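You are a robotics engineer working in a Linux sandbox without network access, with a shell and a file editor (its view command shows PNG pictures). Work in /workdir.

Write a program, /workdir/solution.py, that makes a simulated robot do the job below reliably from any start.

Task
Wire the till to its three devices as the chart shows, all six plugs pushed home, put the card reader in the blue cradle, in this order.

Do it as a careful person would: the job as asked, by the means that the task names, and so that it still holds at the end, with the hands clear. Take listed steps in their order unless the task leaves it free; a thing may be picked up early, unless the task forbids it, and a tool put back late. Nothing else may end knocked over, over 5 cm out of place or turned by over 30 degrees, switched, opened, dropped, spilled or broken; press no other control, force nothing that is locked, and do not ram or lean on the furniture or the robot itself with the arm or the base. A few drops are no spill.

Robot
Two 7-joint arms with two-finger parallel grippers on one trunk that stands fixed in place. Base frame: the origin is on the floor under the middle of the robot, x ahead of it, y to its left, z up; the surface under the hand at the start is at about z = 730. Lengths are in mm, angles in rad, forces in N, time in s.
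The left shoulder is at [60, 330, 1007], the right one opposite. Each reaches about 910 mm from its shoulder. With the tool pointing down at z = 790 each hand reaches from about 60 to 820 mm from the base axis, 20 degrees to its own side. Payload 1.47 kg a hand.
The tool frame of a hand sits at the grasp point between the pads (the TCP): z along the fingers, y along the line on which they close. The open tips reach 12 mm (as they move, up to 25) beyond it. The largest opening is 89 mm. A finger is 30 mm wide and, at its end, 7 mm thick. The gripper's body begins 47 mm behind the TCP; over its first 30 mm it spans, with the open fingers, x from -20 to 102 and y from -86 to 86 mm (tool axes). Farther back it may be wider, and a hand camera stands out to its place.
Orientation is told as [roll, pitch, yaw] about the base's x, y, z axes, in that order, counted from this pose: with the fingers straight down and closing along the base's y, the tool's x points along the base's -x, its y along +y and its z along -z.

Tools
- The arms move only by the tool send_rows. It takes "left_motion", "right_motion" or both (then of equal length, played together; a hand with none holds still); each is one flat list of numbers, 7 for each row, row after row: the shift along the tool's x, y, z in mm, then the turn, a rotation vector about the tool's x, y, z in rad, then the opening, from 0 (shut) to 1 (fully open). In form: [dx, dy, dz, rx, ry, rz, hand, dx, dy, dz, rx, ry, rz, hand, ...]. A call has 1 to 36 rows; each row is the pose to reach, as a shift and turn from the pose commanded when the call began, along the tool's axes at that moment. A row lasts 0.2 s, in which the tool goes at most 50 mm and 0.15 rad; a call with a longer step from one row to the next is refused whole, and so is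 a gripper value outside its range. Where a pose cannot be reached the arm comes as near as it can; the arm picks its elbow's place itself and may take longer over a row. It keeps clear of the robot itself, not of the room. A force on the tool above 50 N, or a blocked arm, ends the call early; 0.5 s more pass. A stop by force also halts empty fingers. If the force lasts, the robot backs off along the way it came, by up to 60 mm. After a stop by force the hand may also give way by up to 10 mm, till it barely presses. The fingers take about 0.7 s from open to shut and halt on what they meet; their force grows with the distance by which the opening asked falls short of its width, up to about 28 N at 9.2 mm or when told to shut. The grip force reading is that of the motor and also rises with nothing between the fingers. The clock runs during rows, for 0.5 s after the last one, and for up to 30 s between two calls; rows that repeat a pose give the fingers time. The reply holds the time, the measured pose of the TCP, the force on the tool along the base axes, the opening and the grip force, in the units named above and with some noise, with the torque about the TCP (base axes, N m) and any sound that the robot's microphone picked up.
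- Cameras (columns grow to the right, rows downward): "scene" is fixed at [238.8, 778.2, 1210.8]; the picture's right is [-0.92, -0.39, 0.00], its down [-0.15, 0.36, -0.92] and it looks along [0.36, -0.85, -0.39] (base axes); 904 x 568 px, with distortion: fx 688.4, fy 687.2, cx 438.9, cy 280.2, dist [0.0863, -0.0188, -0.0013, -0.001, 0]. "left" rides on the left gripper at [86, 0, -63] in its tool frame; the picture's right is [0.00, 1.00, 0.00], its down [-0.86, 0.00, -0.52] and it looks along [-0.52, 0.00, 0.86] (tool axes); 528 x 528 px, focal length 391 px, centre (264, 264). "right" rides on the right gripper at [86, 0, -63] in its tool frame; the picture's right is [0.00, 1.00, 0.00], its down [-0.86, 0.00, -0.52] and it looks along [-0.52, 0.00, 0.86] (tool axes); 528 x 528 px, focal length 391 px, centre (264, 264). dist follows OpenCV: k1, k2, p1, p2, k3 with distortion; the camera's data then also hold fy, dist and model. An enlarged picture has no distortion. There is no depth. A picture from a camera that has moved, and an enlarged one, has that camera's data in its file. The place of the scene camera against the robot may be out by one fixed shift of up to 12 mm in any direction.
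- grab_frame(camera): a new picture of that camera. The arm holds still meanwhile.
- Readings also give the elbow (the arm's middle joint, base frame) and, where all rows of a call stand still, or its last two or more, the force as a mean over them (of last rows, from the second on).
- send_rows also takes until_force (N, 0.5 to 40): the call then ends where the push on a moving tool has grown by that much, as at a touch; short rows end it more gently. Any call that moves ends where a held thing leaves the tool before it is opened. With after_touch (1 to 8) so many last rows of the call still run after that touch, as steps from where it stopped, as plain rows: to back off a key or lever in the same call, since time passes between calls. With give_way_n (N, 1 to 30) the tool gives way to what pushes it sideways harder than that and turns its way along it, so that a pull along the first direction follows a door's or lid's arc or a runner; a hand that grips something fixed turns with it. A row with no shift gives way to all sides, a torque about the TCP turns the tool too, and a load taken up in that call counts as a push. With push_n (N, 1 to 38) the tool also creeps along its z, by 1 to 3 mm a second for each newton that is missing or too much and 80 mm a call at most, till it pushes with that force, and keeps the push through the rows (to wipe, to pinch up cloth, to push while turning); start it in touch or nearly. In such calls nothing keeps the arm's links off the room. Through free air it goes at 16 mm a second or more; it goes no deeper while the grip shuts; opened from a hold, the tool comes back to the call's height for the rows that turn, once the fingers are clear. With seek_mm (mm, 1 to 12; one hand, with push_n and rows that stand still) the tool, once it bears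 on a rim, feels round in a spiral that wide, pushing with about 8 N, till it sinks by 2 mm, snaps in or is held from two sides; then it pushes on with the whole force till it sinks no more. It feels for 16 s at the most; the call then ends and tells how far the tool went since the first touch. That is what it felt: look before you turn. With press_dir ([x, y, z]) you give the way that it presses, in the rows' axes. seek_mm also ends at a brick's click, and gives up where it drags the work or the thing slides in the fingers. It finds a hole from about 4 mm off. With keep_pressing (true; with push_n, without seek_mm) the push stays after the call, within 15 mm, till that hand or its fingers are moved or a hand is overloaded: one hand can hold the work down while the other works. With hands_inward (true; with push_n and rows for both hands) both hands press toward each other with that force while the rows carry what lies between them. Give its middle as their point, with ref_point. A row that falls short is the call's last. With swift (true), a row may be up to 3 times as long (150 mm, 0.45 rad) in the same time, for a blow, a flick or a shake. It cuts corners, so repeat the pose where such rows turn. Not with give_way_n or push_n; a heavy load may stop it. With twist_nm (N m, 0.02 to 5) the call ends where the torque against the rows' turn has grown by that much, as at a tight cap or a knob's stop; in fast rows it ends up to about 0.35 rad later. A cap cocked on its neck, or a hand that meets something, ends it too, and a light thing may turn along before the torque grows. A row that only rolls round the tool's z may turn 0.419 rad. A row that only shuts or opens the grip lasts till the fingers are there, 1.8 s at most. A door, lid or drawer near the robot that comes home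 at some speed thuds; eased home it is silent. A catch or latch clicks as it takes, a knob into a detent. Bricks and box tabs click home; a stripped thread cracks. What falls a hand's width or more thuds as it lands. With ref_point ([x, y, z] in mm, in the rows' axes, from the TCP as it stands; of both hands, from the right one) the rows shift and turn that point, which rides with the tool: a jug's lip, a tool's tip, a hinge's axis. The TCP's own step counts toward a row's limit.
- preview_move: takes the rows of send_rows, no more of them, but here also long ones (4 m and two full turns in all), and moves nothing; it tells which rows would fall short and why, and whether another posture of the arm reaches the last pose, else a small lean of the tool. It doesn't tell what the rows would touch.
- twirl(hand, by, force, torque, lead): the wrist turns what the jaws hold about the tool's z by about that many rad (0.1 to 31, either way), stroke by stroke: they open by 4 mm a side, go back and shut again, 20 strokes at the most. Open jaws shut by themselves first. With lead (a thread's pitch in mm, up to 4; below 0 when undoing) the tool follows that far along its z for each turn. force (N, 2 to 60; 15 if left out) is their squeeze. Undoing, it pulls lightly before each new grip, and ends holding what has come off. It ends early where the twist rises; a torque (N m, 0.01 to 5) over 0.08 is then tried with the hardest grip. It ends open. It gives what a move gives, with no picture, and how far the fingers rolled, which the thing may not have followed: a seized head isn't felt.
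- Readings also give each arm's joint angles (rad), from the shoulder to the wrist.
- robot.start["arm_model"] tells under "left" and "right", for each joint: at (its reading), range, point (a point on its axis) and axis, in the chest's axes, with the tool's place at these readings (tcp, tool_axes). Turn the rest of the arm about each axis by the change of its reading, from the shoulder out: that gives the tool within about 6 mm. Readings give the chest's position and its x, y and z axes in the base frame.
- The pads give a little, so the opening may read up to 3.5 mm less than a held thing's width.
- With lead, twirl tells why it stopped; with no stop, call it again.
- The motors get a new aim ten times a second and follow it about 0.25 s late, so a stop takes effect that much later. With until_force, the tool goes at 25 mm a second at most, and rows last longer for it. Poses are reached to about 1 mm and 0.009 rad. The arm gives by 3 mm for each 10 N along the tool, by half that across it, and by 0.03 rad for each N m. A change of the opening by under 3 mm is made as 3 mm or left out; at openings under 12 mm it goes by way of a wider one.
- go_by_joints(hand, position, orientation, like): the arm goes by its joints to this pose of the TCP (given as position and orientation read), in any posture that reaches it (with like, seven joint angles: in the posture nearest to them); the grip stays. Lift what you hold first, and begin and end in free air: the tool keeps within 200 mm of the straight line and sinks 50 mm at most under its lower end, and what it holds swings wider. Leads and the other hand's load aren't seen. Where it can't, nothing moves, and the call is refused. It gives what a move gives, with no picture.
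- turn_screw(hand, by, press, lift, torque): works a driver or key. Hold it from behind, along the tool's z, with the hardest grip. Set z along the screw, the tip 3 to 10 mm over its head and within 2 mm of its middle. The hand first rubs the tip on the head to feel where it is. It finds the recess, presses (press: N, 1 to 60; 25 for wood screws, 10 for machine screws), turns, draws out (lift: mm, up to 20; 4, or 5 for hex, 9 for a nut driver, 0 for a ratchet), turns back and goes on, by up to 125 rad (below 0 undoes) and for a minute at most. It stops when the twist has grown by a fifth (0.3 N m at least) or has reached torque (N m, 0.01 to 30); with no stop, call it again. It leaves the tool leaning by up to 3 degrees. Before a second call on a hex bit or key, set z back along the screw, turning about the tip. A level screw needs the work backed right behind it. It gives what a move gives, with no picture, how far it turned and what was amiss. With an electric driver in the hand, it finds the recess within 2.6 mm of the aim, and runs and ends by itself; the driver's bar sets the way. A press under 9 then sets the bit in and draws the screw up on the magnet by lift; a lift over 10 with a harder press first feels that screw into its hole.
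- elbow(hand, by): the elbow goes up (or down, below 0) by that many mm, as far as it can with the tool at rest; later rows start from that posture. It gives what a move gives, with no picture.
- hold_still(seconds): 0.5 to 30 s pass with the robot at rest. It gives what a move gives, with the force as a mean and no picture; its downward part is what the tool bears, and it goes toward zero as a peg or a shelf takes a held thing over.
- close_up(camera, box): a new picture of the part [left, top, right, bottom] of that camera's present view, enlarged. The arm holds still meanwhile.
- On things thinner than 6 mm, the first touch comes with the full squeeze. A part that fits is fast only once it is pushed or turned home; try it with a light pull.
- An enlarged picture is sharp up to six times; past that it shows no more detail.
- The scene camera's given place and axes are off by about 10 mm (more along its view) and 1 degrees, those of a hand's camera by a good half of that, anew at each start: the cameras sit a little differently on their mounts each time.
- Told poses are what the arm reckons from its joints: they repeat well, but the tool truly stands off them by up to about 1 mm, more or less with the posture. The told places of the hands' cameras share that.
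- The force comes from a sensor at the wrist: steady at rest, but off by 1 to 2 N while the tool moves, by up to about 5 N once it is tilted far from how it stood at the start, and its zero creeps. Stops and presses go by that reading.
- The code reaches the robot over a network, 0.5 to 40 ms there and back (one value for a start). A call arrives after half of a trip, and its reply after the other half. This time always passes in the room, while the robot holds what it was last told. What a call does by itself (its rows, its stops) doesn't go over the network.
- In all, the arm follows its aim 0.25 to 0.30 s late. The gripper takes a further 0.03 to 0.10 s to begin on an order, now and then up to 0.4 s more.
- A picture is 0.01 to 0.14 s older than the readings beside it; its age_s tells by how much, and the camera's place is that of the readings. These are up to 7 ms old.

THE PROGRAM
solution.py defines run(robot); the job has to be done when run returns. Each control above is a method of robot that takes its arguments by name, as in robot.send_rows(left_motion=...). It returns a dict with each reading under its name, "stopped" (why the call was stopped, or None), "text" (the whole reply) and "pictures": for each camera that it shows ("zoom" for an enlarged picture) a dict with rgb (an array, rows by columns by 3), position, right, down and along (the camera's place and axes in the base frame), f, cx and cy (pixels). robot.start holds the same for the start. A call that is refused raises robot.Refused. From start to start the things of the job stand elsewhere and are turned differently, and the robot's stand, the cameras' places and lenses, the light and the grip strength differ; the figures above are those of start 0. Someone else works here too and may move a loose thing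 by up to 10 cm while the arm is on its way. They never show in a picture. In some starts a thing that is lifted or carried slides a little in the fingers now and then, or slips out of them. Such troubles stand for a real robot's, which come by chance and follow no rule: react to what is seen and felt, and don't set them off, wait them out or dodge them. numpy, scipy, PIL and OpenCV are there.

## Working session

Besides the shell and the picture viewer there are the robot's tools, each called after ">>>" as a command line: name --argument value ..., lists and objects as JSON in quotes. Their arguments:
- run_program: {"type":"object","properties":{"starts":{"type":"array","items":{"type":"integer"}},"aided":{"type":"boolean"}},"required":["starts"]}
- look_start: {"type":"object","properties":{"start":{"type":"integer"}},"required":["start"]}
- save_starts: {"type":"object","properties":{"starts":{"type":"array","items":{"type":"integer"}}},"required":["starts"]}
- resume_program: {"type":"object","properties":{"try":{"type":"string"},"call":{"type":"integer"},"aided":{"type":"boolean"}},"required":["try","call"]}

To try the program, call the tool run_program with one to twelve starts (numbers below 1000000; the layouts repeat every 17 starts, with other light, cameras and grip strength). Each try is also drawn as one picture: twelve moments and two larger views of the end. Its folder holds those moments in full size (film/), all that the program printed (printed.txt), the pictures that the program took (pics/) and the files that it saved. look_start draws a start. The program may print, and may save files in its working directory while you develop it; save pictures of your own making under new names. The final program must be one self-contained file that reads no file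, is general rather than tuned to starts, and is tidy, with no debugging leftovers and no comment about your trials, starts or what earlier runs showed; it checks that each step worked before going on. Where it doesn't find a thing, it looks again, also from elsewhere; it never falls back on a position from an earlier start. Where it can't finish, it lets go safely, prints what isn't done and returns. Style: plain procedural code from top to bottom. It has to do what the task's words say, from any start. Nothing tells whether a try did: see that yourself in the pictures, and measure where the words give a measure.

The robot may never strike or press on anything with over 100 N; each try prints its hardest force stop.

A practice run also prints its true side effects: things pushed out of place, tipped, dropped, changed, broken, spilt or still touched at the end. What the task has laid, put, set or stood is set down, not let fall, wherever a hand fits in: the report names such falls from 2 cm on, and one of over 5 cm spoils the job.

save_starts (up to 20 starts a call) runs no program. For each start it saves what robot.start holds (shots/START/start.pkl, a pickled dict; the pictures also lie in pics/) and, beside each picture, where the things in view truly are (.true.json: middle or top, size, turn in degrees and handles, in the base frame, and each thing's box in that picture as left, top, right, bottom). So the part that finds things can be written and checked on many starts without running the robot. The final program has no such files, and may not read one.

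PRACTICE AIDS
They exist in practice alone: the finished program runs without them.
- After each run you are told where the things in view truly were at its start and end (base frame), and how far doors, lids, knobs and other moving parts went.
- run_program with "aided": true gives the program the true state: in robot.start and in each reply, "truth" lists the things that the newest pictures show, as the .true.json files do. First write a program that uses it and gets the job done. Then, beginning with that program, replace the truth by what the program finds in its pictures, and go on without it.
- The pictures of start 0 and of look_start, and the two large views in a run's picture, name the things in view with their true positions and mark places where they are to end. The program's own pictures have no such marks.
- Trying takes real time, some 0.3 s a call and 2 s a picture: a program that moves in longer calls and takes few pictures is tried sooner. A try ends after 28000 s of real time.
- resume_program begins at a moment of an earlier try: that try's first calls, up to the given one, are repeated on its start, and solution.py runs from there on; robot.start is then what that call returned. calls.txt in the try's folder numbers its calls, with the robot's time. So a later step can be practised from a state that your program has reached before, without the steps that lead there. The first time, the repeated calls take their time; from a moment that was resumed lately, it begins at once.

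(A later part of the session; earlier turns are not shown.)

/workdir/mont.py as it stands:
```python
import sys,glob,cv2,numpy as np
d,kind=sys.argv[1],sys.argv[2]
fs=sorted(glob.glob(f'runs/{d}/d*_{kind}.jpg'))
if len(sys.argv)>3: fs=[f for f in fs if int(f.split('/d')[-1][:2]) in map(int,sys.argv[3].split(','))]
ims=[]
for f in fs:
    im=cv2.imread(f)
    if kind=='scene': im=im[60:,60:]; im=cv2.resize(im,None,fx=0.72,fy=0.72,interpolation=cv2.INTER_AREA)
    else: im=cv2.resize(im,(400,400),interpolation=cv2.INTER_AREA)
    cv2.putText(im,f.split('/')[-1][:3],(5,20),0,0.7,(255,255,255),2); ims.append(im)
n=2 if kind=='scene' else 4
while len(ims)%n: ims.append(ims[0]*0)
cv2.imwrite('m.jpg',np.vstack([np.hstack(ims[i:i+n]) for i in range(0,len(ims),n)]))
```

View /workdir/m.jpg

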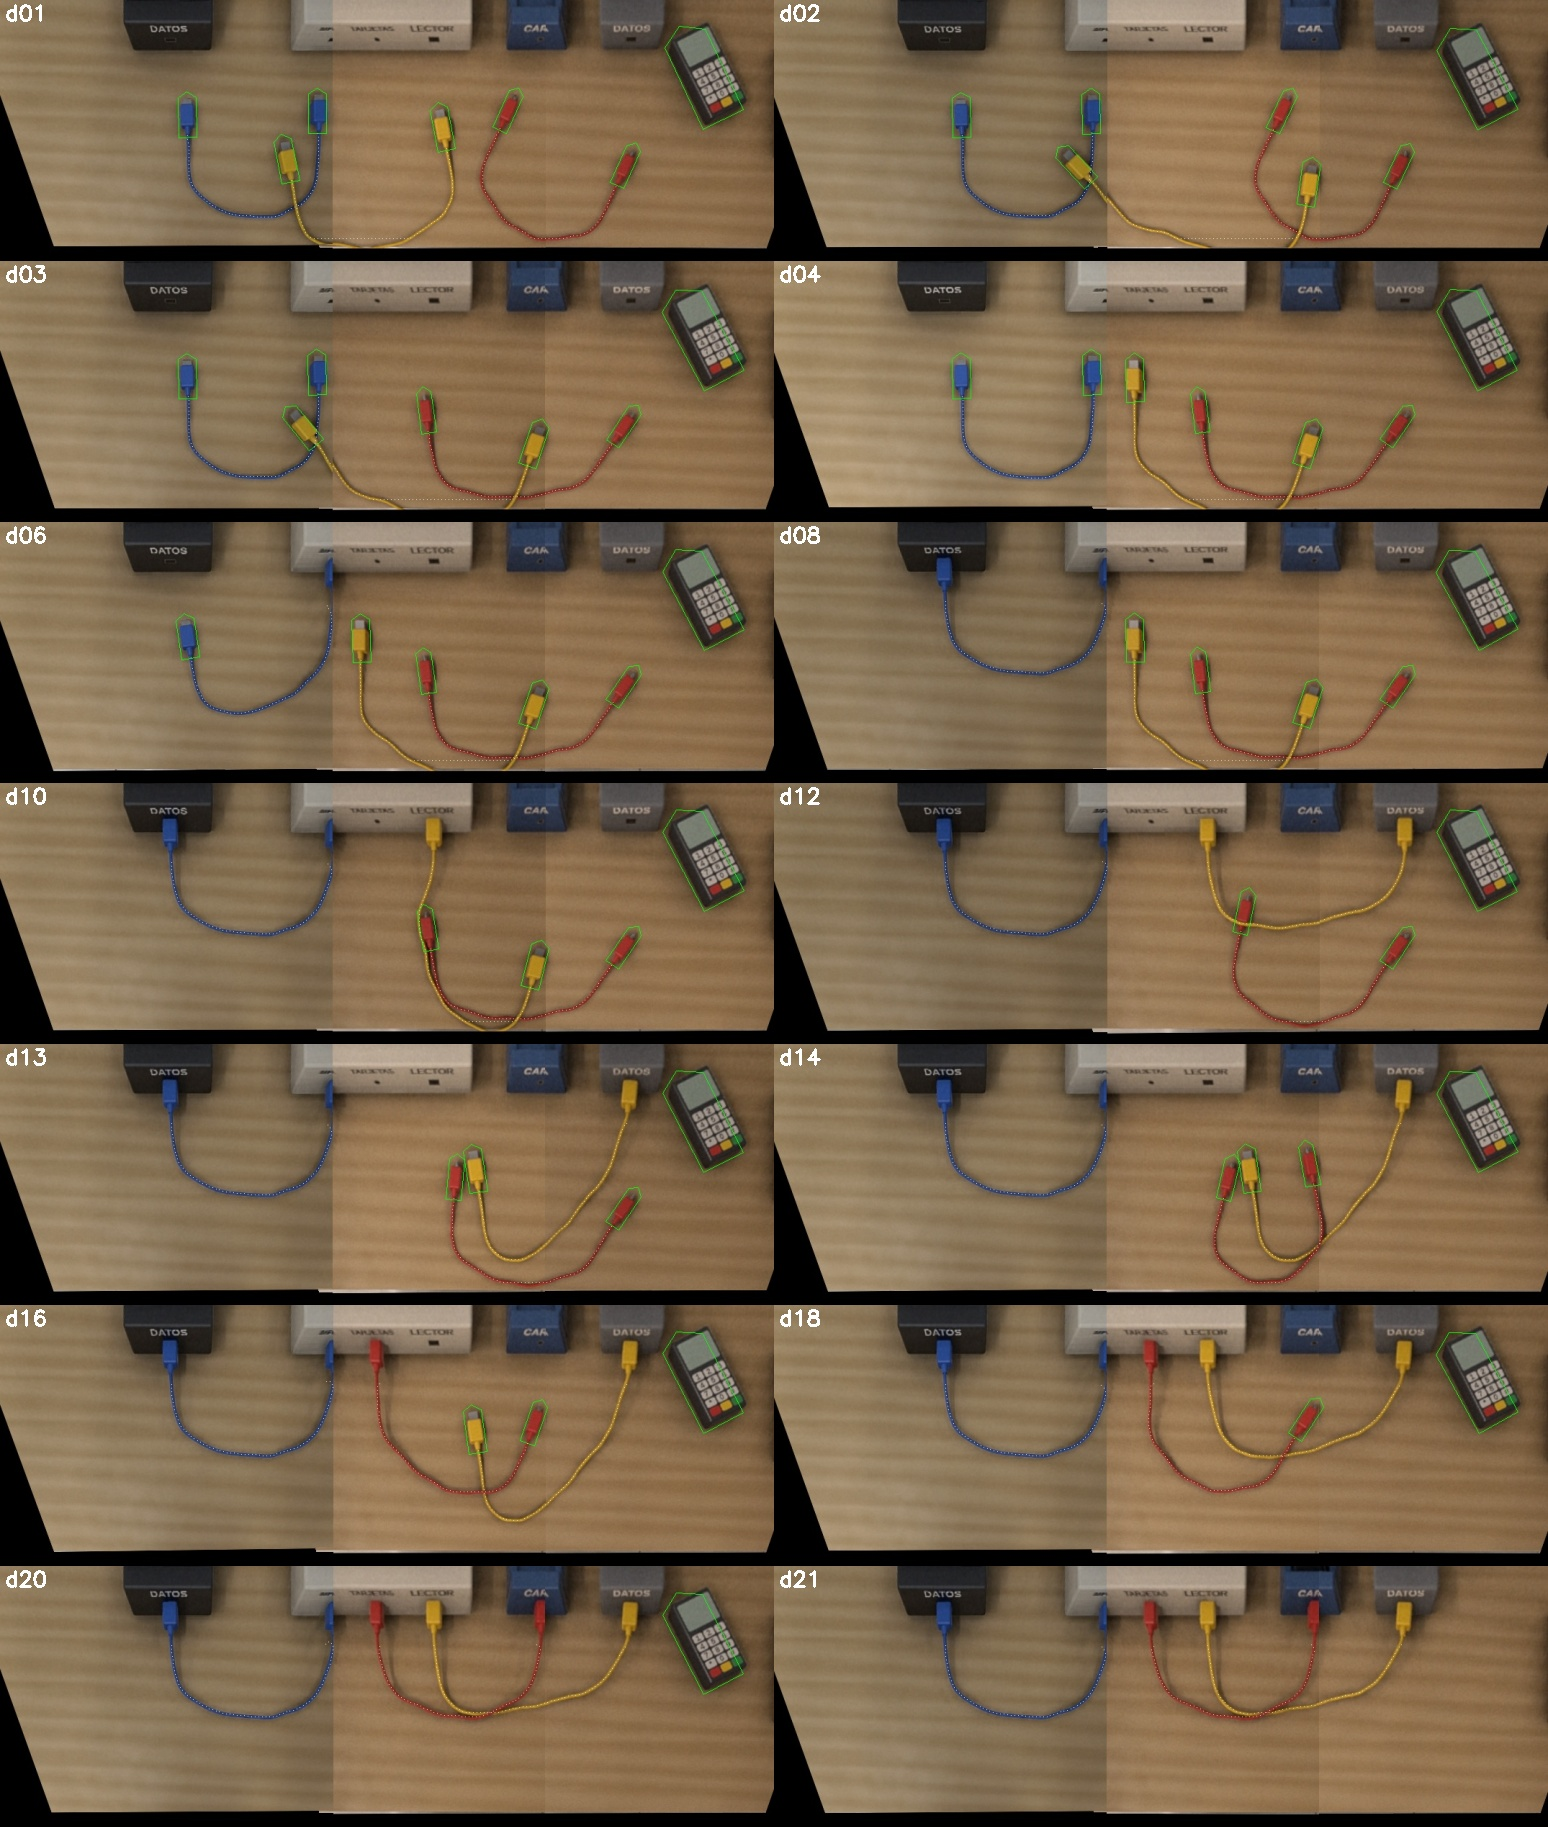

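```bash
cd /workdir && grep -E "^DO|RESULT False|  plan " runs/011_start45/log.txt | awk '/^DO/{print prev; print} {prev=$0}' | cut -c1-170 | sed -n 1,46p; python mont.py 011_start45 scene 1,2,3,4,5,6,7,9,11,12,13,17,18,20,21,22
```

```text
DO shift_reader   right [-0.  11.5  0.   1. ] [ 573. -390.  742.] [ 572. -485.  742.] call 50
RESULT False
DO shift_reader   right [-0.   11.48  0.    1.  ] [ 573. -389.  742.] [ 572. -485.  742.] call 71
  plan plan_shift ('yellow', 'scanner') [-190. -180.    8.] left [-7.    1.2   0.17  0.  ] 6.94 0.01 now 11.63 set()
DO shift_plug yellow ('yellow', 'scanner') left [-7.    1.2   0.17  0.  ] [ 576. -104.  735.] [ 517. -180.  736.] call 104
  plan plan_pull ('blue', 'printer') [-75. 390.   9.] left [0.  0.3 0.  0. ] 4.72 0.84 now 5.44 set()
DO pull_plug blue ('blue', 'printer') left [0.  0.3 0.  0. ] [757. 390. 738.] [632. 390. 738.] call 137
  plan plan_pull ('blue', 'till') [-75. 214.   9.] left [0.  0.3 0.  0. ] 4.75 1.17 now 5.48 set()
DO pull_plug blue ('blue', 'till') left [0.  0.3 0.  0. ] [742. 213. 737.] [632. 213. 737.] call 170
  plan plan_shift ('red', 'cradle') [-100. -300.    8.] right [-7.    1.2   0.17  0.  ] 5.34 0.34 now 5.47 set()
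DO shift_plug red ('red', 'cradle') right [-7.    1.2   0.17  0.  ] [ 680. -426.  738.] [ 607. -300.  736.] call 203
  plan plan_insert ('red', 'till') [-15.   0.  24.] right [-7.    1.2   0.17  0.  ] 2.59 0.06 now 2.36 set()
DO insert_plug red ('red', 'till') right [-7.    1.2   0.17  0.  ] [ 649. -243.  736.]  call 237
  plan plan_insert ('yellow', 'till') [-14. -75.  24.] right [-7.    1.2   0.17  0.  ] 3.39 0.26 now 3.2 set()
DO insert_plug yellow ('yellow', 'till') right [-7.    1.2   0.17  0.  ] [626.  96. 737.]  call 304
  plan plan_shift ('yellow', 'scanner') [-190. -300.    8.] right [0.  5.7 0.  0. ] 2.77 1.42 now 2.8 {(1, 2)}
DO shift_plug yellow ('yellow', 'scanner') right [0.  5.7 0.  0. ] [ 526. -175.  736.] [ 515. -300.  736.] call 372
  plan plan_pull ('red', 'cradle') [-179. -215.    9.] right [0.  0.3 0.  0. ] 2.44 0.3 now 2.23 set()
DO pull_plug red ('red', 'cradle') right [0.  0.3 0.  0. ] [ 487. -302.  737.] [ 525. -215.  737.] call 405
  plan plan_insert ('blue', 'till') [-13.  75.  24.] left [-7.    1.2   0.17  0.  ] 3.97 0.7 now 3.54 set()
DO insert_plug blue ('blue', 'till') left [-7.    1.2   0.17  0.  ] [632. 223. 737.]  call 438
  plan plan_insert ('blue', 'printer') [-13. 290.  24.] left [-7.    1.2   0.17  0.  ] 2.75 0.36 now 2.6 set()
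DO insert_plug blue ('blue', 'printer') left [-7.    1.2   0.17  0.  ] [624. 358. 737.]  call 501
  plan plan_pull ('red', 'cradle') [-211. -216.    9.] right [0.  0.3 0.  0. ] 3.26 0.45 now 8.6 {(2, 1)}
DO pull_plug red ('red', 'cradle') right [0.  0.3 0.  0. ] [ 543. -219.  738.] [ 493. -217.  738.] call 567
  plan plan_insert ('yellow', 'scanner') [ -12. -345.   24.] right [-7.    1.2   0.17  0.  ] 0.38 0.62 now 0.29 {(1, 2)}
DO insert_plug yellow ('yellow', 'scanner') right [-7.    1.2   0.17  0.  ] [ 551. -198.  737.]  call 598
  plan plan_shift ('red', 'cradle') [-190. -180.    8.] right [-7.    1.2   0.17  0.  ] 2.94 0.06 now 5.0 {(1, 2)}
DO shift_plug red ('red', 'cradle') right [-7.    1.2   0.17  0.  ] [ 523. -317.  737.] [ 513. -180.  736.] call 666
  plan plan_shift ('red', 'cradle') [-190. -180.    8.] right [-7.    1.2   0.17  0.  ] 3.47 0.06 now 5.0 {(1, 2)}
DO shift_plug red ('red', 'cradle') right [-7.    1.2   0.17  0.  ] [ 520. -250.  737.] [ 513. -180.  736.] call 701
  plan plan_shift ('red', 'cradle') [-190. -180.    8.] right [-7.    1.2   0.17  0.  ] 4.06 0.06 now 5.0 {(1, 2)}
DO shift_plug red ('red', 'cradle') right [-7.    1.2   0.17  0.  ] [ 511. -240.  737.] [ 513. -180.  736.] call 736
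  plan plan_shift ('red', 'cradle') [-190. -180.    8.] right [-7.    1.2   0.17  0.  ] 4.65 0.06 now 5.0 {(1, 2)}
DO shift_plug red ('red', 'cradle') right [-7.    1.2   0.17  0.  ] [ 511. -230.  738.] [ 513. -180.  736.] call 771
  plan plan_shift ('red', 'cradle') [-190. -180.    8.] right [-7.    1.2   0.17  0.  ] 5.26 0.06 now 5.0 {(1, 2)}
DO shift_plug red ('red', 'cradle') right [-7.    1.2   0.17  0.  ] [ 511. -240.  737.] [ 513. -180.  736.] call 806
  plan plan_shift ('red', 'cradle') [-190. -180.    8.] right [-7.    1.2   0.17  0.  ] 5.86 0.06 now 5.0 {(1, 2)}
DO shift_plug red ('red', 'cradle') right [-7.    1.2   0.17  0.  ] [ 511. -238.  737.] [ 513. -180.  736.] call 841
  plan plan_shift ('red', 'cradle') [-190. -180.    8.] right [-7.    1.2   0.17  0.  ] 6.46 0.06 now 5.0 {(1, 2)}
DO shift_plug red ('red', 'cradle') right [-7.    1.2   0.17  0.  ] [ 510. -237.  737.] [ 513. -180.  736.] call 876
  plan plan_insert ('red', 'cradle') [ -12. -215.   24.] right [-7.    1.2   0.17  0.  ] 6.5 0.53 now 5.0 {(1, 2)}
DO insert_plug red ('red', 'cradle') right [-7.    1.2   0.17  0.  ] [ 508. -236.  737.]  call 911
DO insert_plug red ('red', 'cradle') right [-7.    1.2   0.17  0.  ] [ 508. -236.  737.]  call 911
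DO cradle_reader   right [-0.   11.54  0.33  1.  ] [ 574. -485.  744.]  call 979
```

View /workdir/m.jpg

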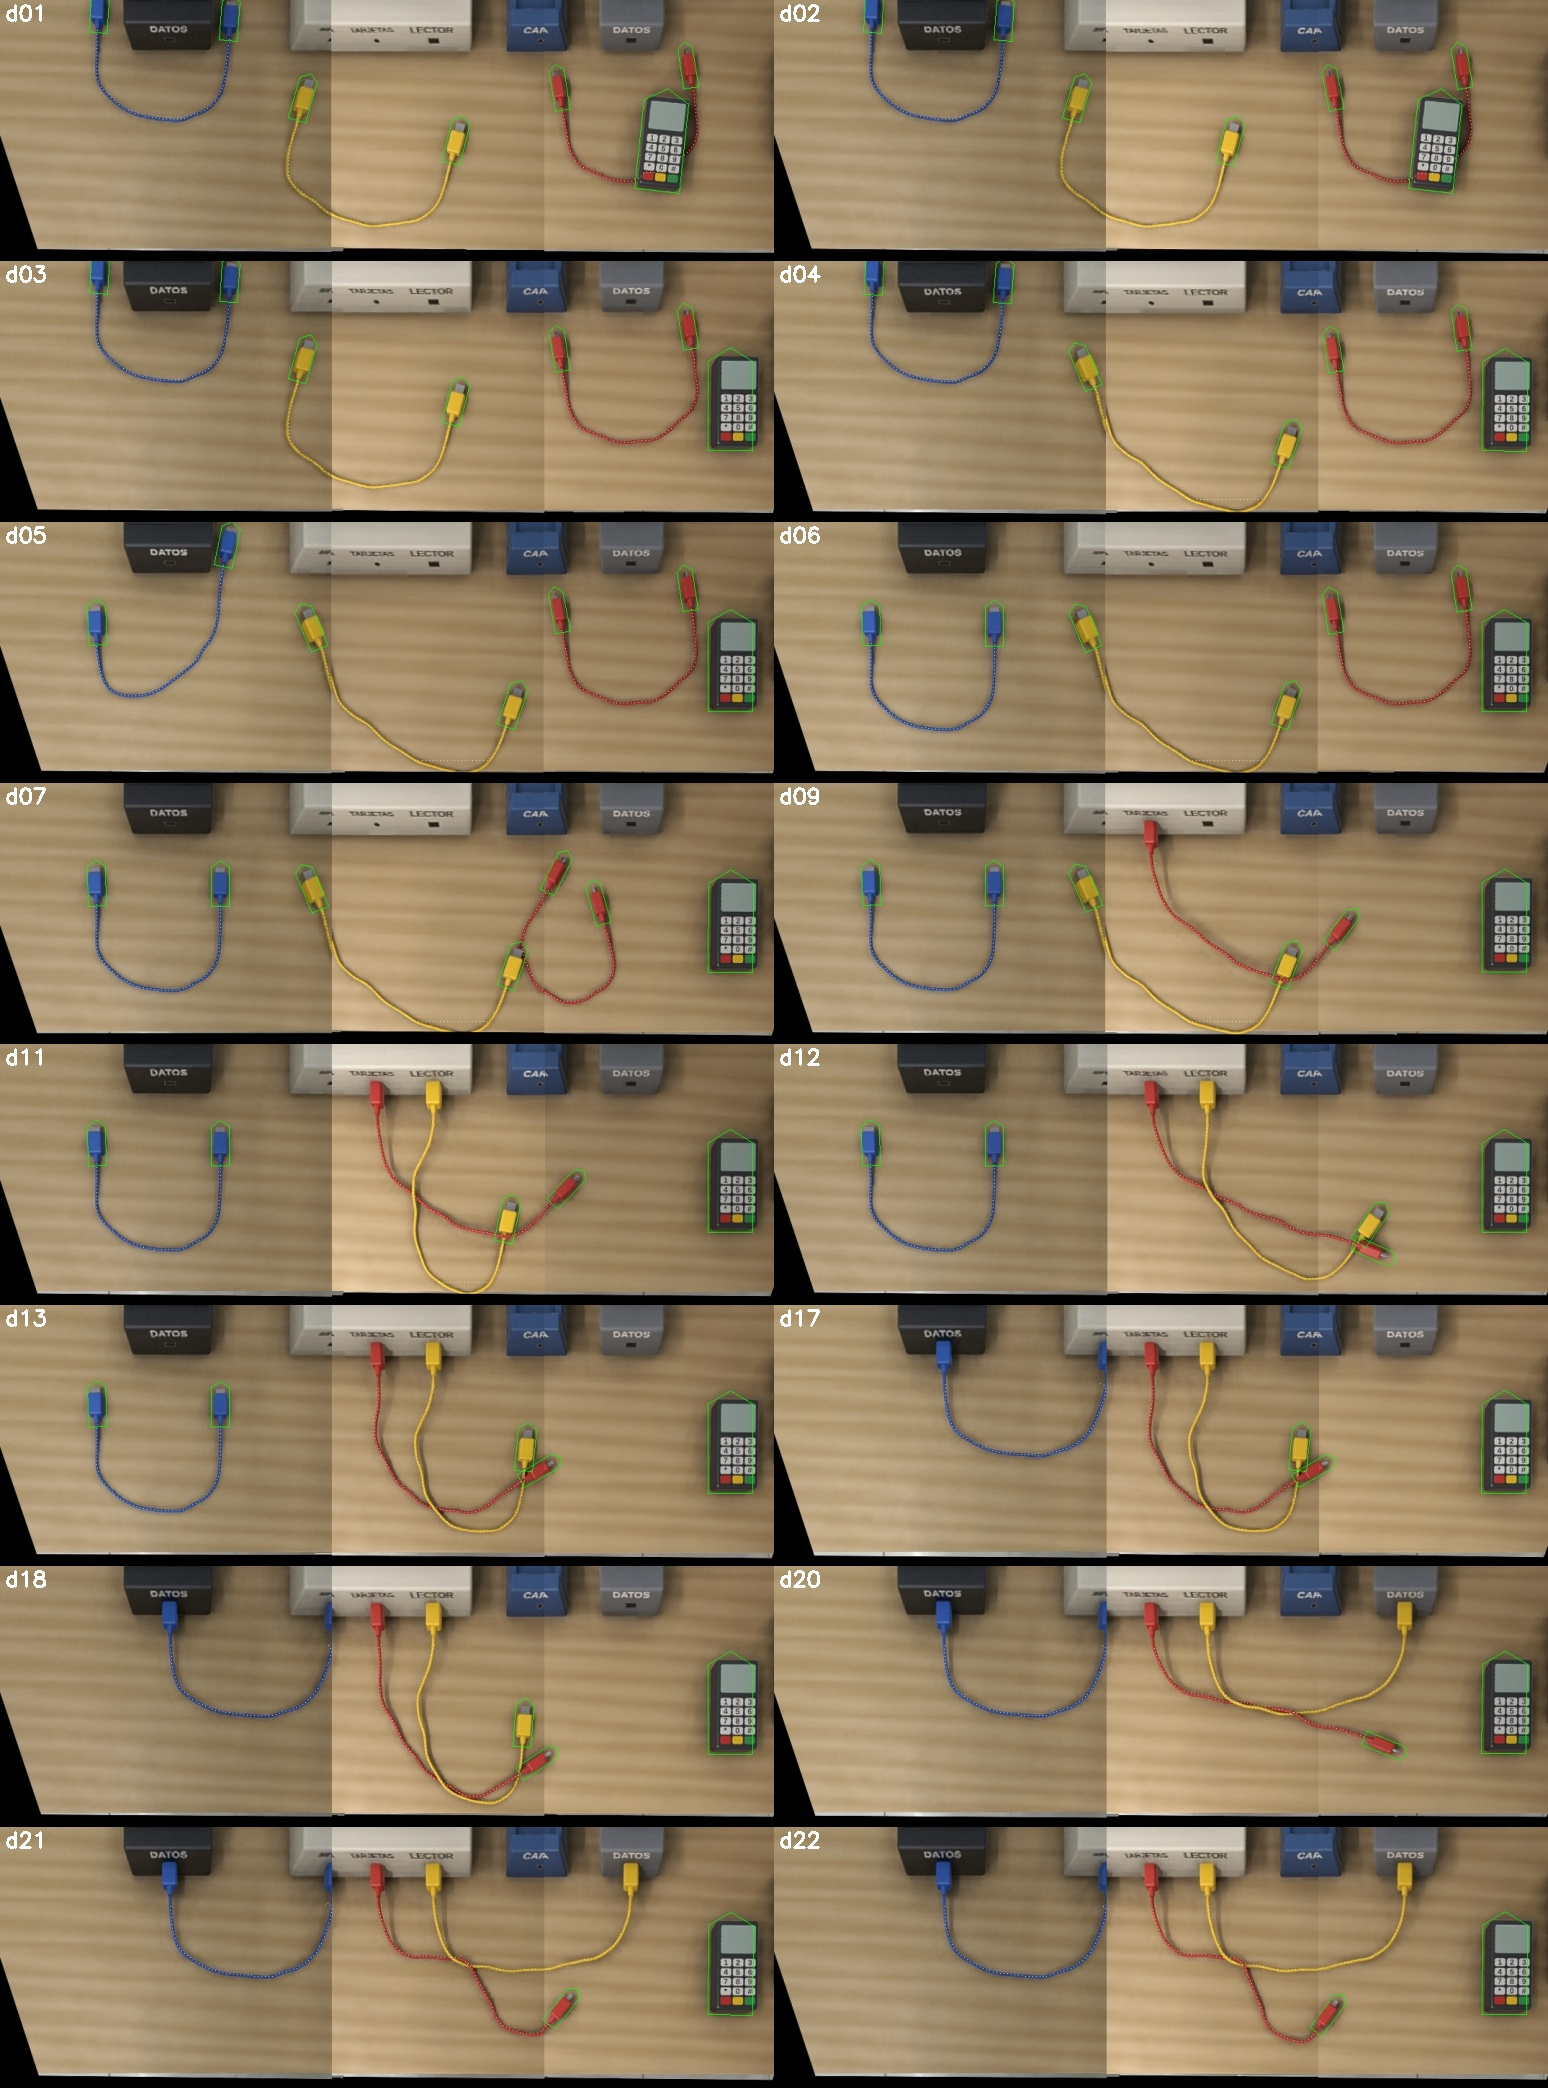

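```bash
cd /workdir && for s in 47 48 38; do ls runs/011_start$s/pics | wc -l; grep -c grab runs/011_start$s/calls.txt; done; ls runs/011_start48/pics/*.png | xargs -n1 basename | tr '\n' ' ' | cut -c1-1500; echo; grep -E "grab" runs/011_start48/calls.txt | sed -n '/^57[0-9]\|^58[0-9]\|^59[0-9]/p'; grep -n -A22 -m1 "DO cradle_reader" runs/011_start35/log.txt | cut -c1-220 | head -14;  grep -n -A16 -m1 "DO shift_reader" runs/011_start44/log.txt | cut -c1-220| head -14; grep -n -A16 -m1 "DO shift_reader" runs/011_start45/log.txt | cut -c1-220| head -14
```

```text
184
76
212
90
166
68
000_left.png 000_right.png 000_scene.png 007_left.png 012_left.png 016_left.png 021_left.png 028_right.png 033_right.png 038_right.png 042_right.png 047_right.png 051_right.png 059_left.png 064_left.png 087_left.png 092_left.png 099_right.png 104_right.png 124_right.png 128_right.png 135_left.png 140_left.png 159_left.png 164_left.png 170_right.png 177_left.png 192_zoom.png 228_zoom.png 233_left.png 238_left.png 244_right.png 251_left.png 264_zoom.png 298_zoom.png 303_left.png 307_left.png 314_right.png 318_right.png 331_zoom.png 365_zoom.png 370_right.png 374_right.png 381_left.png 387_right.png 400_zoom.png 438_zoom.png 443_right.png 448_right.png 454_left.png 458_left.png 479_left.png 483_left.png 490_right.png 496_left.png 510_zoom.png 541_zoom.png 547_left.png 551_left.png 557_right.png 563_left.png 576_zoom.png 608_zoom.png 614_left.png 618_left.png 624_right.png 628_right.png 638_right.png 642_right.png 653_right.png 657_right.png 664_left.png 670_right.png 675_right.png 679_right.png 685_left.png 692_right.png 701_right.png 710_right.png 714_right.png 720_left.png 727_zoom.png 732_right.png 736_right.png 740_right.png 746_left.png 750_left.png 755_left.png 759_left.png 763_left.png 769_right.png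 773_right.png 777_right.png 782_right.png 788_left.png 792_left.png 796_left.png 800_left.png 805_left.png 811_right.png 815_right.png 819_right.png 823_right.png 829_left.png 833_left.png 837_left.png 

570 690.9 s grab_frame
576 698.3 s grab_frame
580 706.2 s grab_frame
589 725.3 s grab_frame
593 734.9 s grab_frame
709:DO cradle_reader   right [ 0.   11.49  0.    0.  ] [ 585. -508.  744.]  call 514
710-   624 r go_b [533.1, -508.7, 953.8] [0.0, -0.002, -2.566] F[0.0, -0.2, -0.3] w89.0 j3,7 -0.019,-0.937   
711-   626 r send [585.3, -507.4, 855.1] [0.0, 0.0, -2.564] F[0.1, -0.4, -0.4] w89.0 j3,7 -0.009,-0.906   
712-  truth card reader [-0.6 -0.7 -0.2] 0.1 [585.0, -506.0, 744.0] 0 0.56
713-  reaim [-0.3  1.   0. ] 0.0
714-   628 r send [583.9, -506.4, 827.6] [0.0, -0.002, -2.562] F[-0.2, -0.4, -0.2] w80.0 j3,7 -0.007,-0.906   
715-   629 r send [584.6, -506.6, 798.1] [0.0, -0.002, -2.564] F[0.0, 0.0, -0.3] w80.0 j3,7 -0.007,-0.906   
716-   632 r send [585.2, -506.4, 769.7] [0.002, 0.007, -2.564] F[0.0, -0.1, -0.2] w80.0 j3,7 -0.003,-0.911 {'until_force': 4.0}  
717-   633 r send [584.2, -506.7, 763.4] [0.0, -0.002, -2.562] F[0.2, -0.2, -0.5] w80.0 j3,7 -0.007,-0.906 {'until_force': 4.0}  
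718-   635 r send [584.1, -506.6, 763.4] [0.0, -0.002, -2.562] F[-0.3, -0.2, -0.4] w56.0 j3,7 -0.007,-0.906   
719-   636 r send [584.4, -506.4, 790.0] [0.003, 0.0, -2.562] F[0.2, -0.2, -0.5] w0.0 j3,7 -0.007,-0.904 {'until_force': 5.5} stopped in row 2 (right hand): the held thing left the tool; the commanded pose is now the mea
720-   638 r send [584.1, -506.2, 789.5] [0.003, 0.0, -2.562] F[0.1, 0.0, -0.5] w80.0 j3,7 -0.007,-0.904   
721-   639 r send [583.8, -506.2, 810.1] [0.003, 0.0, -2.562] F[0.1, -0.2, -0.5] w80.0 j3,7 -0.005,-0.904 {'until_force': 8.0}  
722-   640 r send [583.7, -506.2, 859.6] [0.001, 0.0, -2.562] F[-0.1, -0.1, -1.0] w80.0 j3,7 -0.005,-0.904   
39:DO shift_reader   right [-0.   11.49  0.    1.  ] [ 600. -382.  742.] [ 596. -419.  742.] call 50
40-   71 l go_b [319.8, 519.8, 1060.4] [0.0, 0.002, 1.026] F[0.3, 0.0, -0.1] w88.8 j3,7 -0.182,-2.648   
41-   72 l send [320.0, 520.1, 1059.4] [0.002, 0.002, 1.035] F[-0.1, 0.0, 0.0] w88.8 j3,7 -0.18,-2.639   
42-   78 r go_b [549.6, -381.7, 952.6] [0.002, 0.0, 0.935] F[0.3, 0.1, 0.0] w88.8 j3,7 0.08,2.107   
43-   79 r send [600.6, -381.9, 851.7] [0.002, 0.002, 0.937] F[0.2, 0.1, 0.2] w88.8 j3,7 -0.003,2.108   
44-  truth card reader [ 0.4  1.5 -2. ] -0.4 [599.0, -381.0, 744.0] 0 0.6
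45-  reaim [-1.   2.3  0. ] 0.002
46-   81 r send [599.9, -379.5, 826.0] [0.0, 0.0, 0.946] F[0.1, 0.1, 0.4] w80.1 j3,7 -0.003,2.103   
47-   82 r send [599.5, -379.6, 796.0] [0.002, 0.0, 0.935] F[0.5, 0.0, -0.1] w80.1 j3,7 -0.009,2.11   
48-   84 r send [599.6, -379.8, 773.3] [-0.007, 0.0, 0.935] F[0.5, 0.2, 0.7] w80.1 j3,7 -0.014,2.11 {'until_force': 4.0} stopped in row 6 (right hand): the force on the tool changed by as much as was asked; the commanded
49-   85 r send [599.6, -379.9, 773.3] [-0.005, -0.002, 0.936] F[0.3, 0.1, 0.6] w80.1 j3,7 -0.014,2.11   
50-   86 r send [598.8, -379.6, 792.6] [-0.005, -0.002, 0.936] F[0.8, 0.0, 0.3] w80.1 j3,7 -0.016,2.108 {'until_force': 8.0}  
51-   88 r send [598.8, -379.9, 842.4] [-0.005, -0.002, 0.936] F[0.4, -0.3, -0.2] w80.1 j3,7 -0.024,2.108   
52-RESULT False
39:DO shift_reader   right [-0.  11.5  0.   1. ] [ 573. -390.  742.] [ 572. -485.  742.] call 50
40-   70 l go_b [319.7, 520.2, 1060.4] [0.002, -0.002, 1.03] F[0.0, 0.1, 0.1] w88.8 j3,7 -0.187,-2.641   
41-   70 l send [320.6, 520.3, 1060.1] [0.0, -0.002, 1.031] F[0.0, 0.2, 0.0] w88.8 j3,7 -0.187,-2.637   
42-   74 r go_b [522.1, -389.4, 953.3] [0.0, -0.002, 3.037] F[0.0, 0.0, 0.2] w88.8 j3,7 0.052,-0.023   
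43-   75 r send [573.1, -390.4, 851.6] [0.0, -0.002, 3.037] F[0.4, 0.0, 0.1] w88.8 j3,7 0.052,0.002   
44-  truth card reader [-0.6  0.1 -4.8] -0.0 [571.0, -388.0, 747.0] 2 0.28
45-RESULT False
46-   78 r send [520.7, -390.4, 952.7] [0.0, 0.002, 3.037] F[-0.2, 0.1, -0.3] w88.8 j3,7 0.047,-0.024   
47-   82 r go_b [537.2, -330.4, 1048.1] [0.003, 0.0, 0.003] F[0.0, 0.1, 0.1] w88.8 j3,7 -1.461,-3.065   
48-   83 r send [535.9, -330.1, 1047.9] [-0.005, 0.002, -0.005] F[0.0, -0.1, 0.0] w88.8 j3,7 -1.454,-3.033   
49-   87 r go_b [536.7, -125.2, 1048.2] [-0.005, -0.002, -0.002] F[-0.1, 0.0, 0.0] w88.8 j3,7 0.192,-2.71   
50-   88 r send [536.6, -125.1, 1048.0] [0.004, -0.004, -0.002] F[0.1, -0.1, 0.1] w88.8 j3,7 0.19,-2.716   
51-   90 r go_b [319.0, -520.4, 1059.9] [0.004, 0.002, -1.035] F[0.2, -0.1, 0.0] w88.8 j3,7 -0.182,-2.644   
52-   91 r send [321.2, -519.7, 1059.9] [-0.005, -0.003, -1.023] F[0.1, -0.1, 0.2] w88.8 j3,7 -0.176,-2.644   
```

```bash
cd /workdir; ls; wc -l src/*; cat src/a_head.py src/b_arms.py
```

```text
build.sh
cal.py
cal005.pkl
fing005.pkl
geo.py
inhand.pkl
kin.py
m.jpg
m1.jpg
m2.py
mont.py
mont2.py
o1.txt
o2.txt
pics
pstat.py
runs
scenes.pkl
shots
showlog.py
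solution.py
src
src_v1
src_v2
src_v3
start0
sumlog.py
t1.py
t10.py
t2.py
t3.py
t4.py
t5.py
t6.py
t7.py
t8.py
t9.py
t_cal.py
t_col.py
t_fing.py
t_fing2.py
t_fing3.py
t_plug.py
t_sock.py
tlib.py
tr.py
v
x1.py
x2.py
x3.py
x4.py
x5.py
xlib.py
  108 src/a_head.py
  139 src/b_arms.py
  116 src/c_camera.py
  123 src/d_sockets.py
  201 src/e_things.py
  179 src/f_scene.py
   95 src/g_a_grips.py
  112 src/g_b_order.py
   94 src/g_c_plugs.py
   83 src/g_d_reader.py
  391 src/h_do.py
   47 src/y_debug.py
 1688 total
"""Wire the till to its printer, cradle and scanner, then lay the card reader in the cradle.

Lengths are in mm, angles in rad, forces in N. A pose is a pair (position, axes), with the
axes as the columns of a matrix. Plugs and the reader have x along their length and z up.
"""
import functools
import itertools

import cv2
import numpy as np
from scipy import ndimage, sparse, special
from scipy.optimize import least_squares
from scipy.spatial.transform import Rotation

# The leads as the chart shows them: the device each one serves, its plugs and its sockets.
LEADS = {
    "blue": {"device": "printer", "width": 19.0, "tip": 9.0, "cable": 347.0, "hole": (13.1, 5.6), "corner": 0.1},
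    "red": {"device": "cradle", "width": 15.0, "tip": 10.0, "cable": 347.0, "hole": (6.5, 6.5), "corner": 3.25},
    "yellow": {"device": "scanner", "width": 19.0, "tip": 13.0, "cable": 381.0, "hole": (13.1, 9.0), "corner": 0.1},
}
PLUG_LENGTH, PLUG_HEIGHT, PLUG_ROUNDING, SLEEVE_LENGTH, CABLE_HEIGHT = 30.0, 15.0, 3.3, 10.0, 4.0
# The devices stand in a row with their sockets toward the robot: mm to the left of the till's middle socket.
SOCKET_ROW = {("blue", "printer"): 290.0, ("blue", "till"): 75.0, ("red", "till"): 0.0,
              ("yellow", "till"): -75.0, ("red", "cradle"): -215.0, ("yellow", "scanner"): -345.0}
SOCKETS = [socket for colour in LEADS for socket in SOCKET_ROW if socket[0] == colour]
SOCKET_HEIGHT, SOCKET_RIM = 24.0, 0.75
READER_SIZE = np.array([118.0, 56.0, 28.0])
# The room the devices take, from the table under the till's middle socket: depth, left, height (from, to).
DEVICE_BOXES = [
    (0, 200, -112, 112, 0, 49), (33, 200, -108, 108, 0, 133),                                   # till
    (0, 150, 235, 345, 0, 49), (28, 150, 237, 343, 0, 130),                                     # printer
    (0, 22, -258, -172, 0, 50), (0, 165, -257, -173, 0, 38), (154, 165, -257, -173, 0, 43),     # cradle
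    (0, 92, -384, -306, 0, 47), (31, 97, -379, -311, 0, 141),                                   # scanner
]
# The goods at both ends of the free stretch of counter, and the chart behind it.
BORDER_BOXES = [(-200, 60, -800, -543, 0, 45), (-150, 0, -800, -576, 0, 115),
                (-270, 200, 590, 800, 0, 70), (190, 330, -230, 260, 0, 270)]
FREE_STRETCH = np.array([[-262.0, -545.0], [130.0, 590.0]])
POCKET = np.array([88.0, 0.0, 6.0])  # the floor of the cradle's pocket, from its socket

X, Y, Z = np.eye(3)
TOOL_DOWN = np.diag([-1.0, 1.0, -1.0])
SIDE = {"left": 1, "right": -1}
FULL_OPENING = 89.0
TRAVEL_HEIGHT = 225.0
MOST_STRAIN = 1.0
HOVER = 90.0
CARRY_FORCE, PUSH_FORCE = 5.5, 31.0
MAP_STEP = 2.0
CAMERA_PLACE = np.array([86.2, 0.0, -63.3])
CAMERA_AXES = np.array([[0, 1, 0], [-0.8556, 0, -0.5177], [-0.5177, 0, 0.8556]]).T
# Straight pieces of one open finger's outline in the tool frame; the other is its mirror image.
FINGER_EDGES = np.array([
    [[9.0, 44.4, 10.85], [-10.0, 44.4, 10.85]],
    [[-14.32, 44.4, 6.0], [-14.32, 44.4, -14.0]],
    [[15.4, 51.6, 10.0], [15.4, 51.6, 0.0]],
    [[15.4, 47.0, 11.0], [15.4, 49.5, 11.0]],
])

state = {}


# ---------------------------------------------------------------- geometry

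def turned(yaw, pitch=0.0, roll=0.0):
    return Rotation.from_euler("xyz", [roll, pitch, yaw]).as_matrix()


def tool_axes(yaw, lean=0.0):
    """Fingers down, closing across the heading `yaw`, their tips leaning ahead by `lean`."""
    return turned(yaw, -lean) @ TOOL_DOWN


def heading(direction):
    return float(np.arctan2(direction[1], direction[0]))


def unit(vectors):
    return vectors / (np.linalg.norm(vectors, axis=-1, keepdims=True) + 1e-9)


def compose(outer, inner):
    return outer[0] + outer[1] @ inner[0], outer[1] @ inner[1]


def inverse(pose):
    return -pose[1].T @ pose[0], pose[1].T


def shifted(pose, shift):
    return pose[0] + shift, pose[1]


def nudged(pose, step):
    """The pose after a shift and a turn along its own axes."""
    return compose(pose, (step[:3], cv2.Rodrigues(step[3:6])[0]))


def angle_between(axes, other):
    return float(np.linalg.norm(cv2.Rodrigues(axes.T @ other)[0]))


def box_distance(points, half, rounding=0.0):
    """Signed distance of points from a rounded box about the origin."""
    outside = np.abs(points) - half + rounding
    return np.linalg.norm(np.maximum(outside, 0), axis=-1) + np.minimum(outside.max(axis=-1), 0) - rounding


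# ---------------------------------------------------------------- arms

def act(control, **arguments):
    state["reply"] = getattr(state["robot"], control)(**arguments)
    state["heard"] += "".join(line for line in state["reply"]["text"].splitlines() if line.startswith("heard"))
    trace(control, arguments)  #D
    return state["reply"]


def tool_pose(hand):
    roll, pitch, yaw = state["reply"][hand + "_orientation"]
    return np.array(state["reply"][hand + "_position"], float), turned(yaw, pitch, roll) @ TOOL_DOWN


def grip_width(hand):
    return state["reply"][hand + "_gripper_width"]


def joint_angles(hand):
    return np.array(state["reply"][hand + "_joint angles"], float)


def arm_chain(hand, joints):
    """The tool's pose, and each joint's place and axis, at these joint angles."""
    start = state["robot"].start
    model = start["arm_model"][hand]
    place, axes = np.array(start["chest position"], float), np.array(start["chest axes"], float).T
    points, directions = [], []
    for point, axis, angle in zip(np.array(model["point"]), np.array(model["axis"]), joints - model["at"]):
        points.append(place + axes @ point)
        directions.append(axes @ axis)
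        axes = axes @ cv2.Rodrigues(axis * angle)[0]
        place = points[-1] - axes @ point
    return (place + axes @ model["tcp"], axes @ np.array(model["tool_axes"]).T), np.array(points), np.array(directions)


def solve_arm(hand, pose, wrist):
    """Joint angles for a tool pose with the last joint near `wrist`, and how strained that posture is."""
    model = state["robot"].start["arm_model"][hand]
    low, high = np.array(model["range"]).T
    azimuth = heading(pose[0] - model["point"][0])
    roll = np.pi + SIDE[hand] * (heading(np.cross(pose[1][:, 1], Z)) - azimuth)
    roll += 2 * np.pi * np.round((wrist - roll) / (2 * np.pi))
    joints = np.clip([-SIDE[hand] * azimuth, 0.4, 0.0, 1.8, 0.0, 1.3, roll], low, high)
    for _ in range(40):
        reached, points, directions = arm_chain(hand, joints)
        error = np.r_[pose[0] - reached[0], 300 * cv2.Rodrigues(pose[1] @ reached[1].T)[0].ravel()]
        slope = np.r_[np.cross(directions, reached[0] - points).T, 300 * directions.T]
        cramp = joints - np.clip(joints, low + 0.4, high - 0.4)
        strain = np.r_[0.5 * joints[2], 3 * cramp]
        easing = np.r_[0.5 * np.eye(7)[[2]], 3 * np.diag(cramp != 0), 0.5 * np.eye(7)]
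        step = np.linalg.lstsq(np.r_[slope / 10, easing], np.r_[error / 10, -strain, np.zeros(7)], rcond=None)[0]
        joints = np.clip(joints + step / max(1.0, np.abs(step).max() / 0.4), low, high)
        if np.abs(step).max() < 0.004:
            break
    stretch = 2.5 * max(1.05 - joints[3], 0.0)
    return joints, np.linalg.norm(strain) + stretch if np.linalg.norm(error) < 2 else np.inf


def path_strain(hand, poses, wrist):
    """The posture at the first pose and the worst strain along the poses."""
    first, worst = None, 0.0
    for pose in poses:
        joints, strain = solve_arm(hand, pose, wrist)
        first, worst, wrist = joints if first is None else first, max(worst, strain), joints[6]
        if worst > MOST_STRAIN:
            return first, np.inf
    return first, worst


def row_to(hand, pose):
    shift, axes = compose(inverse(tool_pose(hand)), pose)
    return np.r_[shift, cv2.Rodrigues(axes)[0].ravel()]


def move(hand, pose, opening=None, step=45.0, rest=0, **options):
    """A straight move of the tool, with the fingers going to `opening`; tells whether it got there."""
    if opening is not None:
        state["opening"][hand] = opening
    whole = row_to(hand, pose)
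    count = int(np.clip(np.ceil(max(np.linalg.norm(whole[:3]) / step, np.linalg.norm(whole[3:]) / 0.12)), 1, 36 - rest))
    shares = [(row + 1) / count for row in range(count)] + [1.0] * rest
    rows = [float(value) for share in shares for value in (*(whole * share), state["opening"][hand] / FULL_OPENING)]
    reply = act("send_rows", **{hand + "_motion": rows}, **options)
    place, axes = tool_pose(hand)
    return not reply["stopped"] and np.linalg.norm(place - pose[0]) < 4 and angle_between(axes, pose[1]) < 0.04


def set_fingers(hand, opening):
    state["opening"][hand] = opening
    act("send_rows", **{hand + "_motion": [0.0] * 6 + [opening / FULL_OPENING]})
    return grip_width(hand)


def overhead(pose):
    """The pose raised, and drawn back, to where the hand is over everything on the counter."""
    rise = max(state["table"] + TRAVEL_HEIGHT - pose[0][2], 0.0)
    return shifted(pose, np.array([-0.5 * rise, 0.0, rise]))


def swing(hand, pose, wrist=None):
    """Bring an empty hand to a pose from above, by its joints."""
    if tool_pose(hand)[0][2] < state["table"] + TRAVEL_HEIGHT - 10:
        move(hand, overhead(tool_pose(hand)))
    above, now = overhead(pose), joint_angles(hand)[6]
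    postures = [solve_arm(hand, above, side) for side in ((-2.5, 2.5) if wrist is None else (wrist,))]
    joints = min(postures, key=lambda posture: posture[1] + 0.1 * abs(posture[0][6] - now))[0]
    orientation = Rotation.from_matrix(above[1] @ TOOL_DOWN).as_euler("xyz")
    for detour in (False, True):
        try:
            if detour:
                move(hand, (resting_place(hand), tool_pose(hand)[1]))
            act("go_by_joints", hand=hand, position=above[0].tolist(), orientation=orientation.tolist(), like=joints.tolist())
            break
        except state["robot"].Refused as refusal:
            print('refused', hand, above[0].round(), refusal)  #D
            if detour:
                return False
    return move(hand, pose)


def resting_place(hand):
    return np.array([320.0, SIDE[hand] * 520.0, 1060.0])


def rest(hand):
    """Take a hand out of the way, without unwinding its wrist."""
    if np.linalg.norm(tool_pose(hand)[0] - resting_place(hand)) > 20:
        wrist = np.sign(joint_angles(hand)[6])
        swing(hand, (resting_place(hand), tool_axes(SIDE[hand] * (0.63 - 0.4 * wrist))), 2.5 * wrist)


def travel(hand, pose, wrist=None):
    """Bring an empty hand to a pose, fingers wide open, with the other hand out of its way."""
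    rest("left" if hand == "right" else "right")
    state["busy"], state["opening"][hand] = hand, FULL_OPENING
    return swing(hand, pose, wrist)
```

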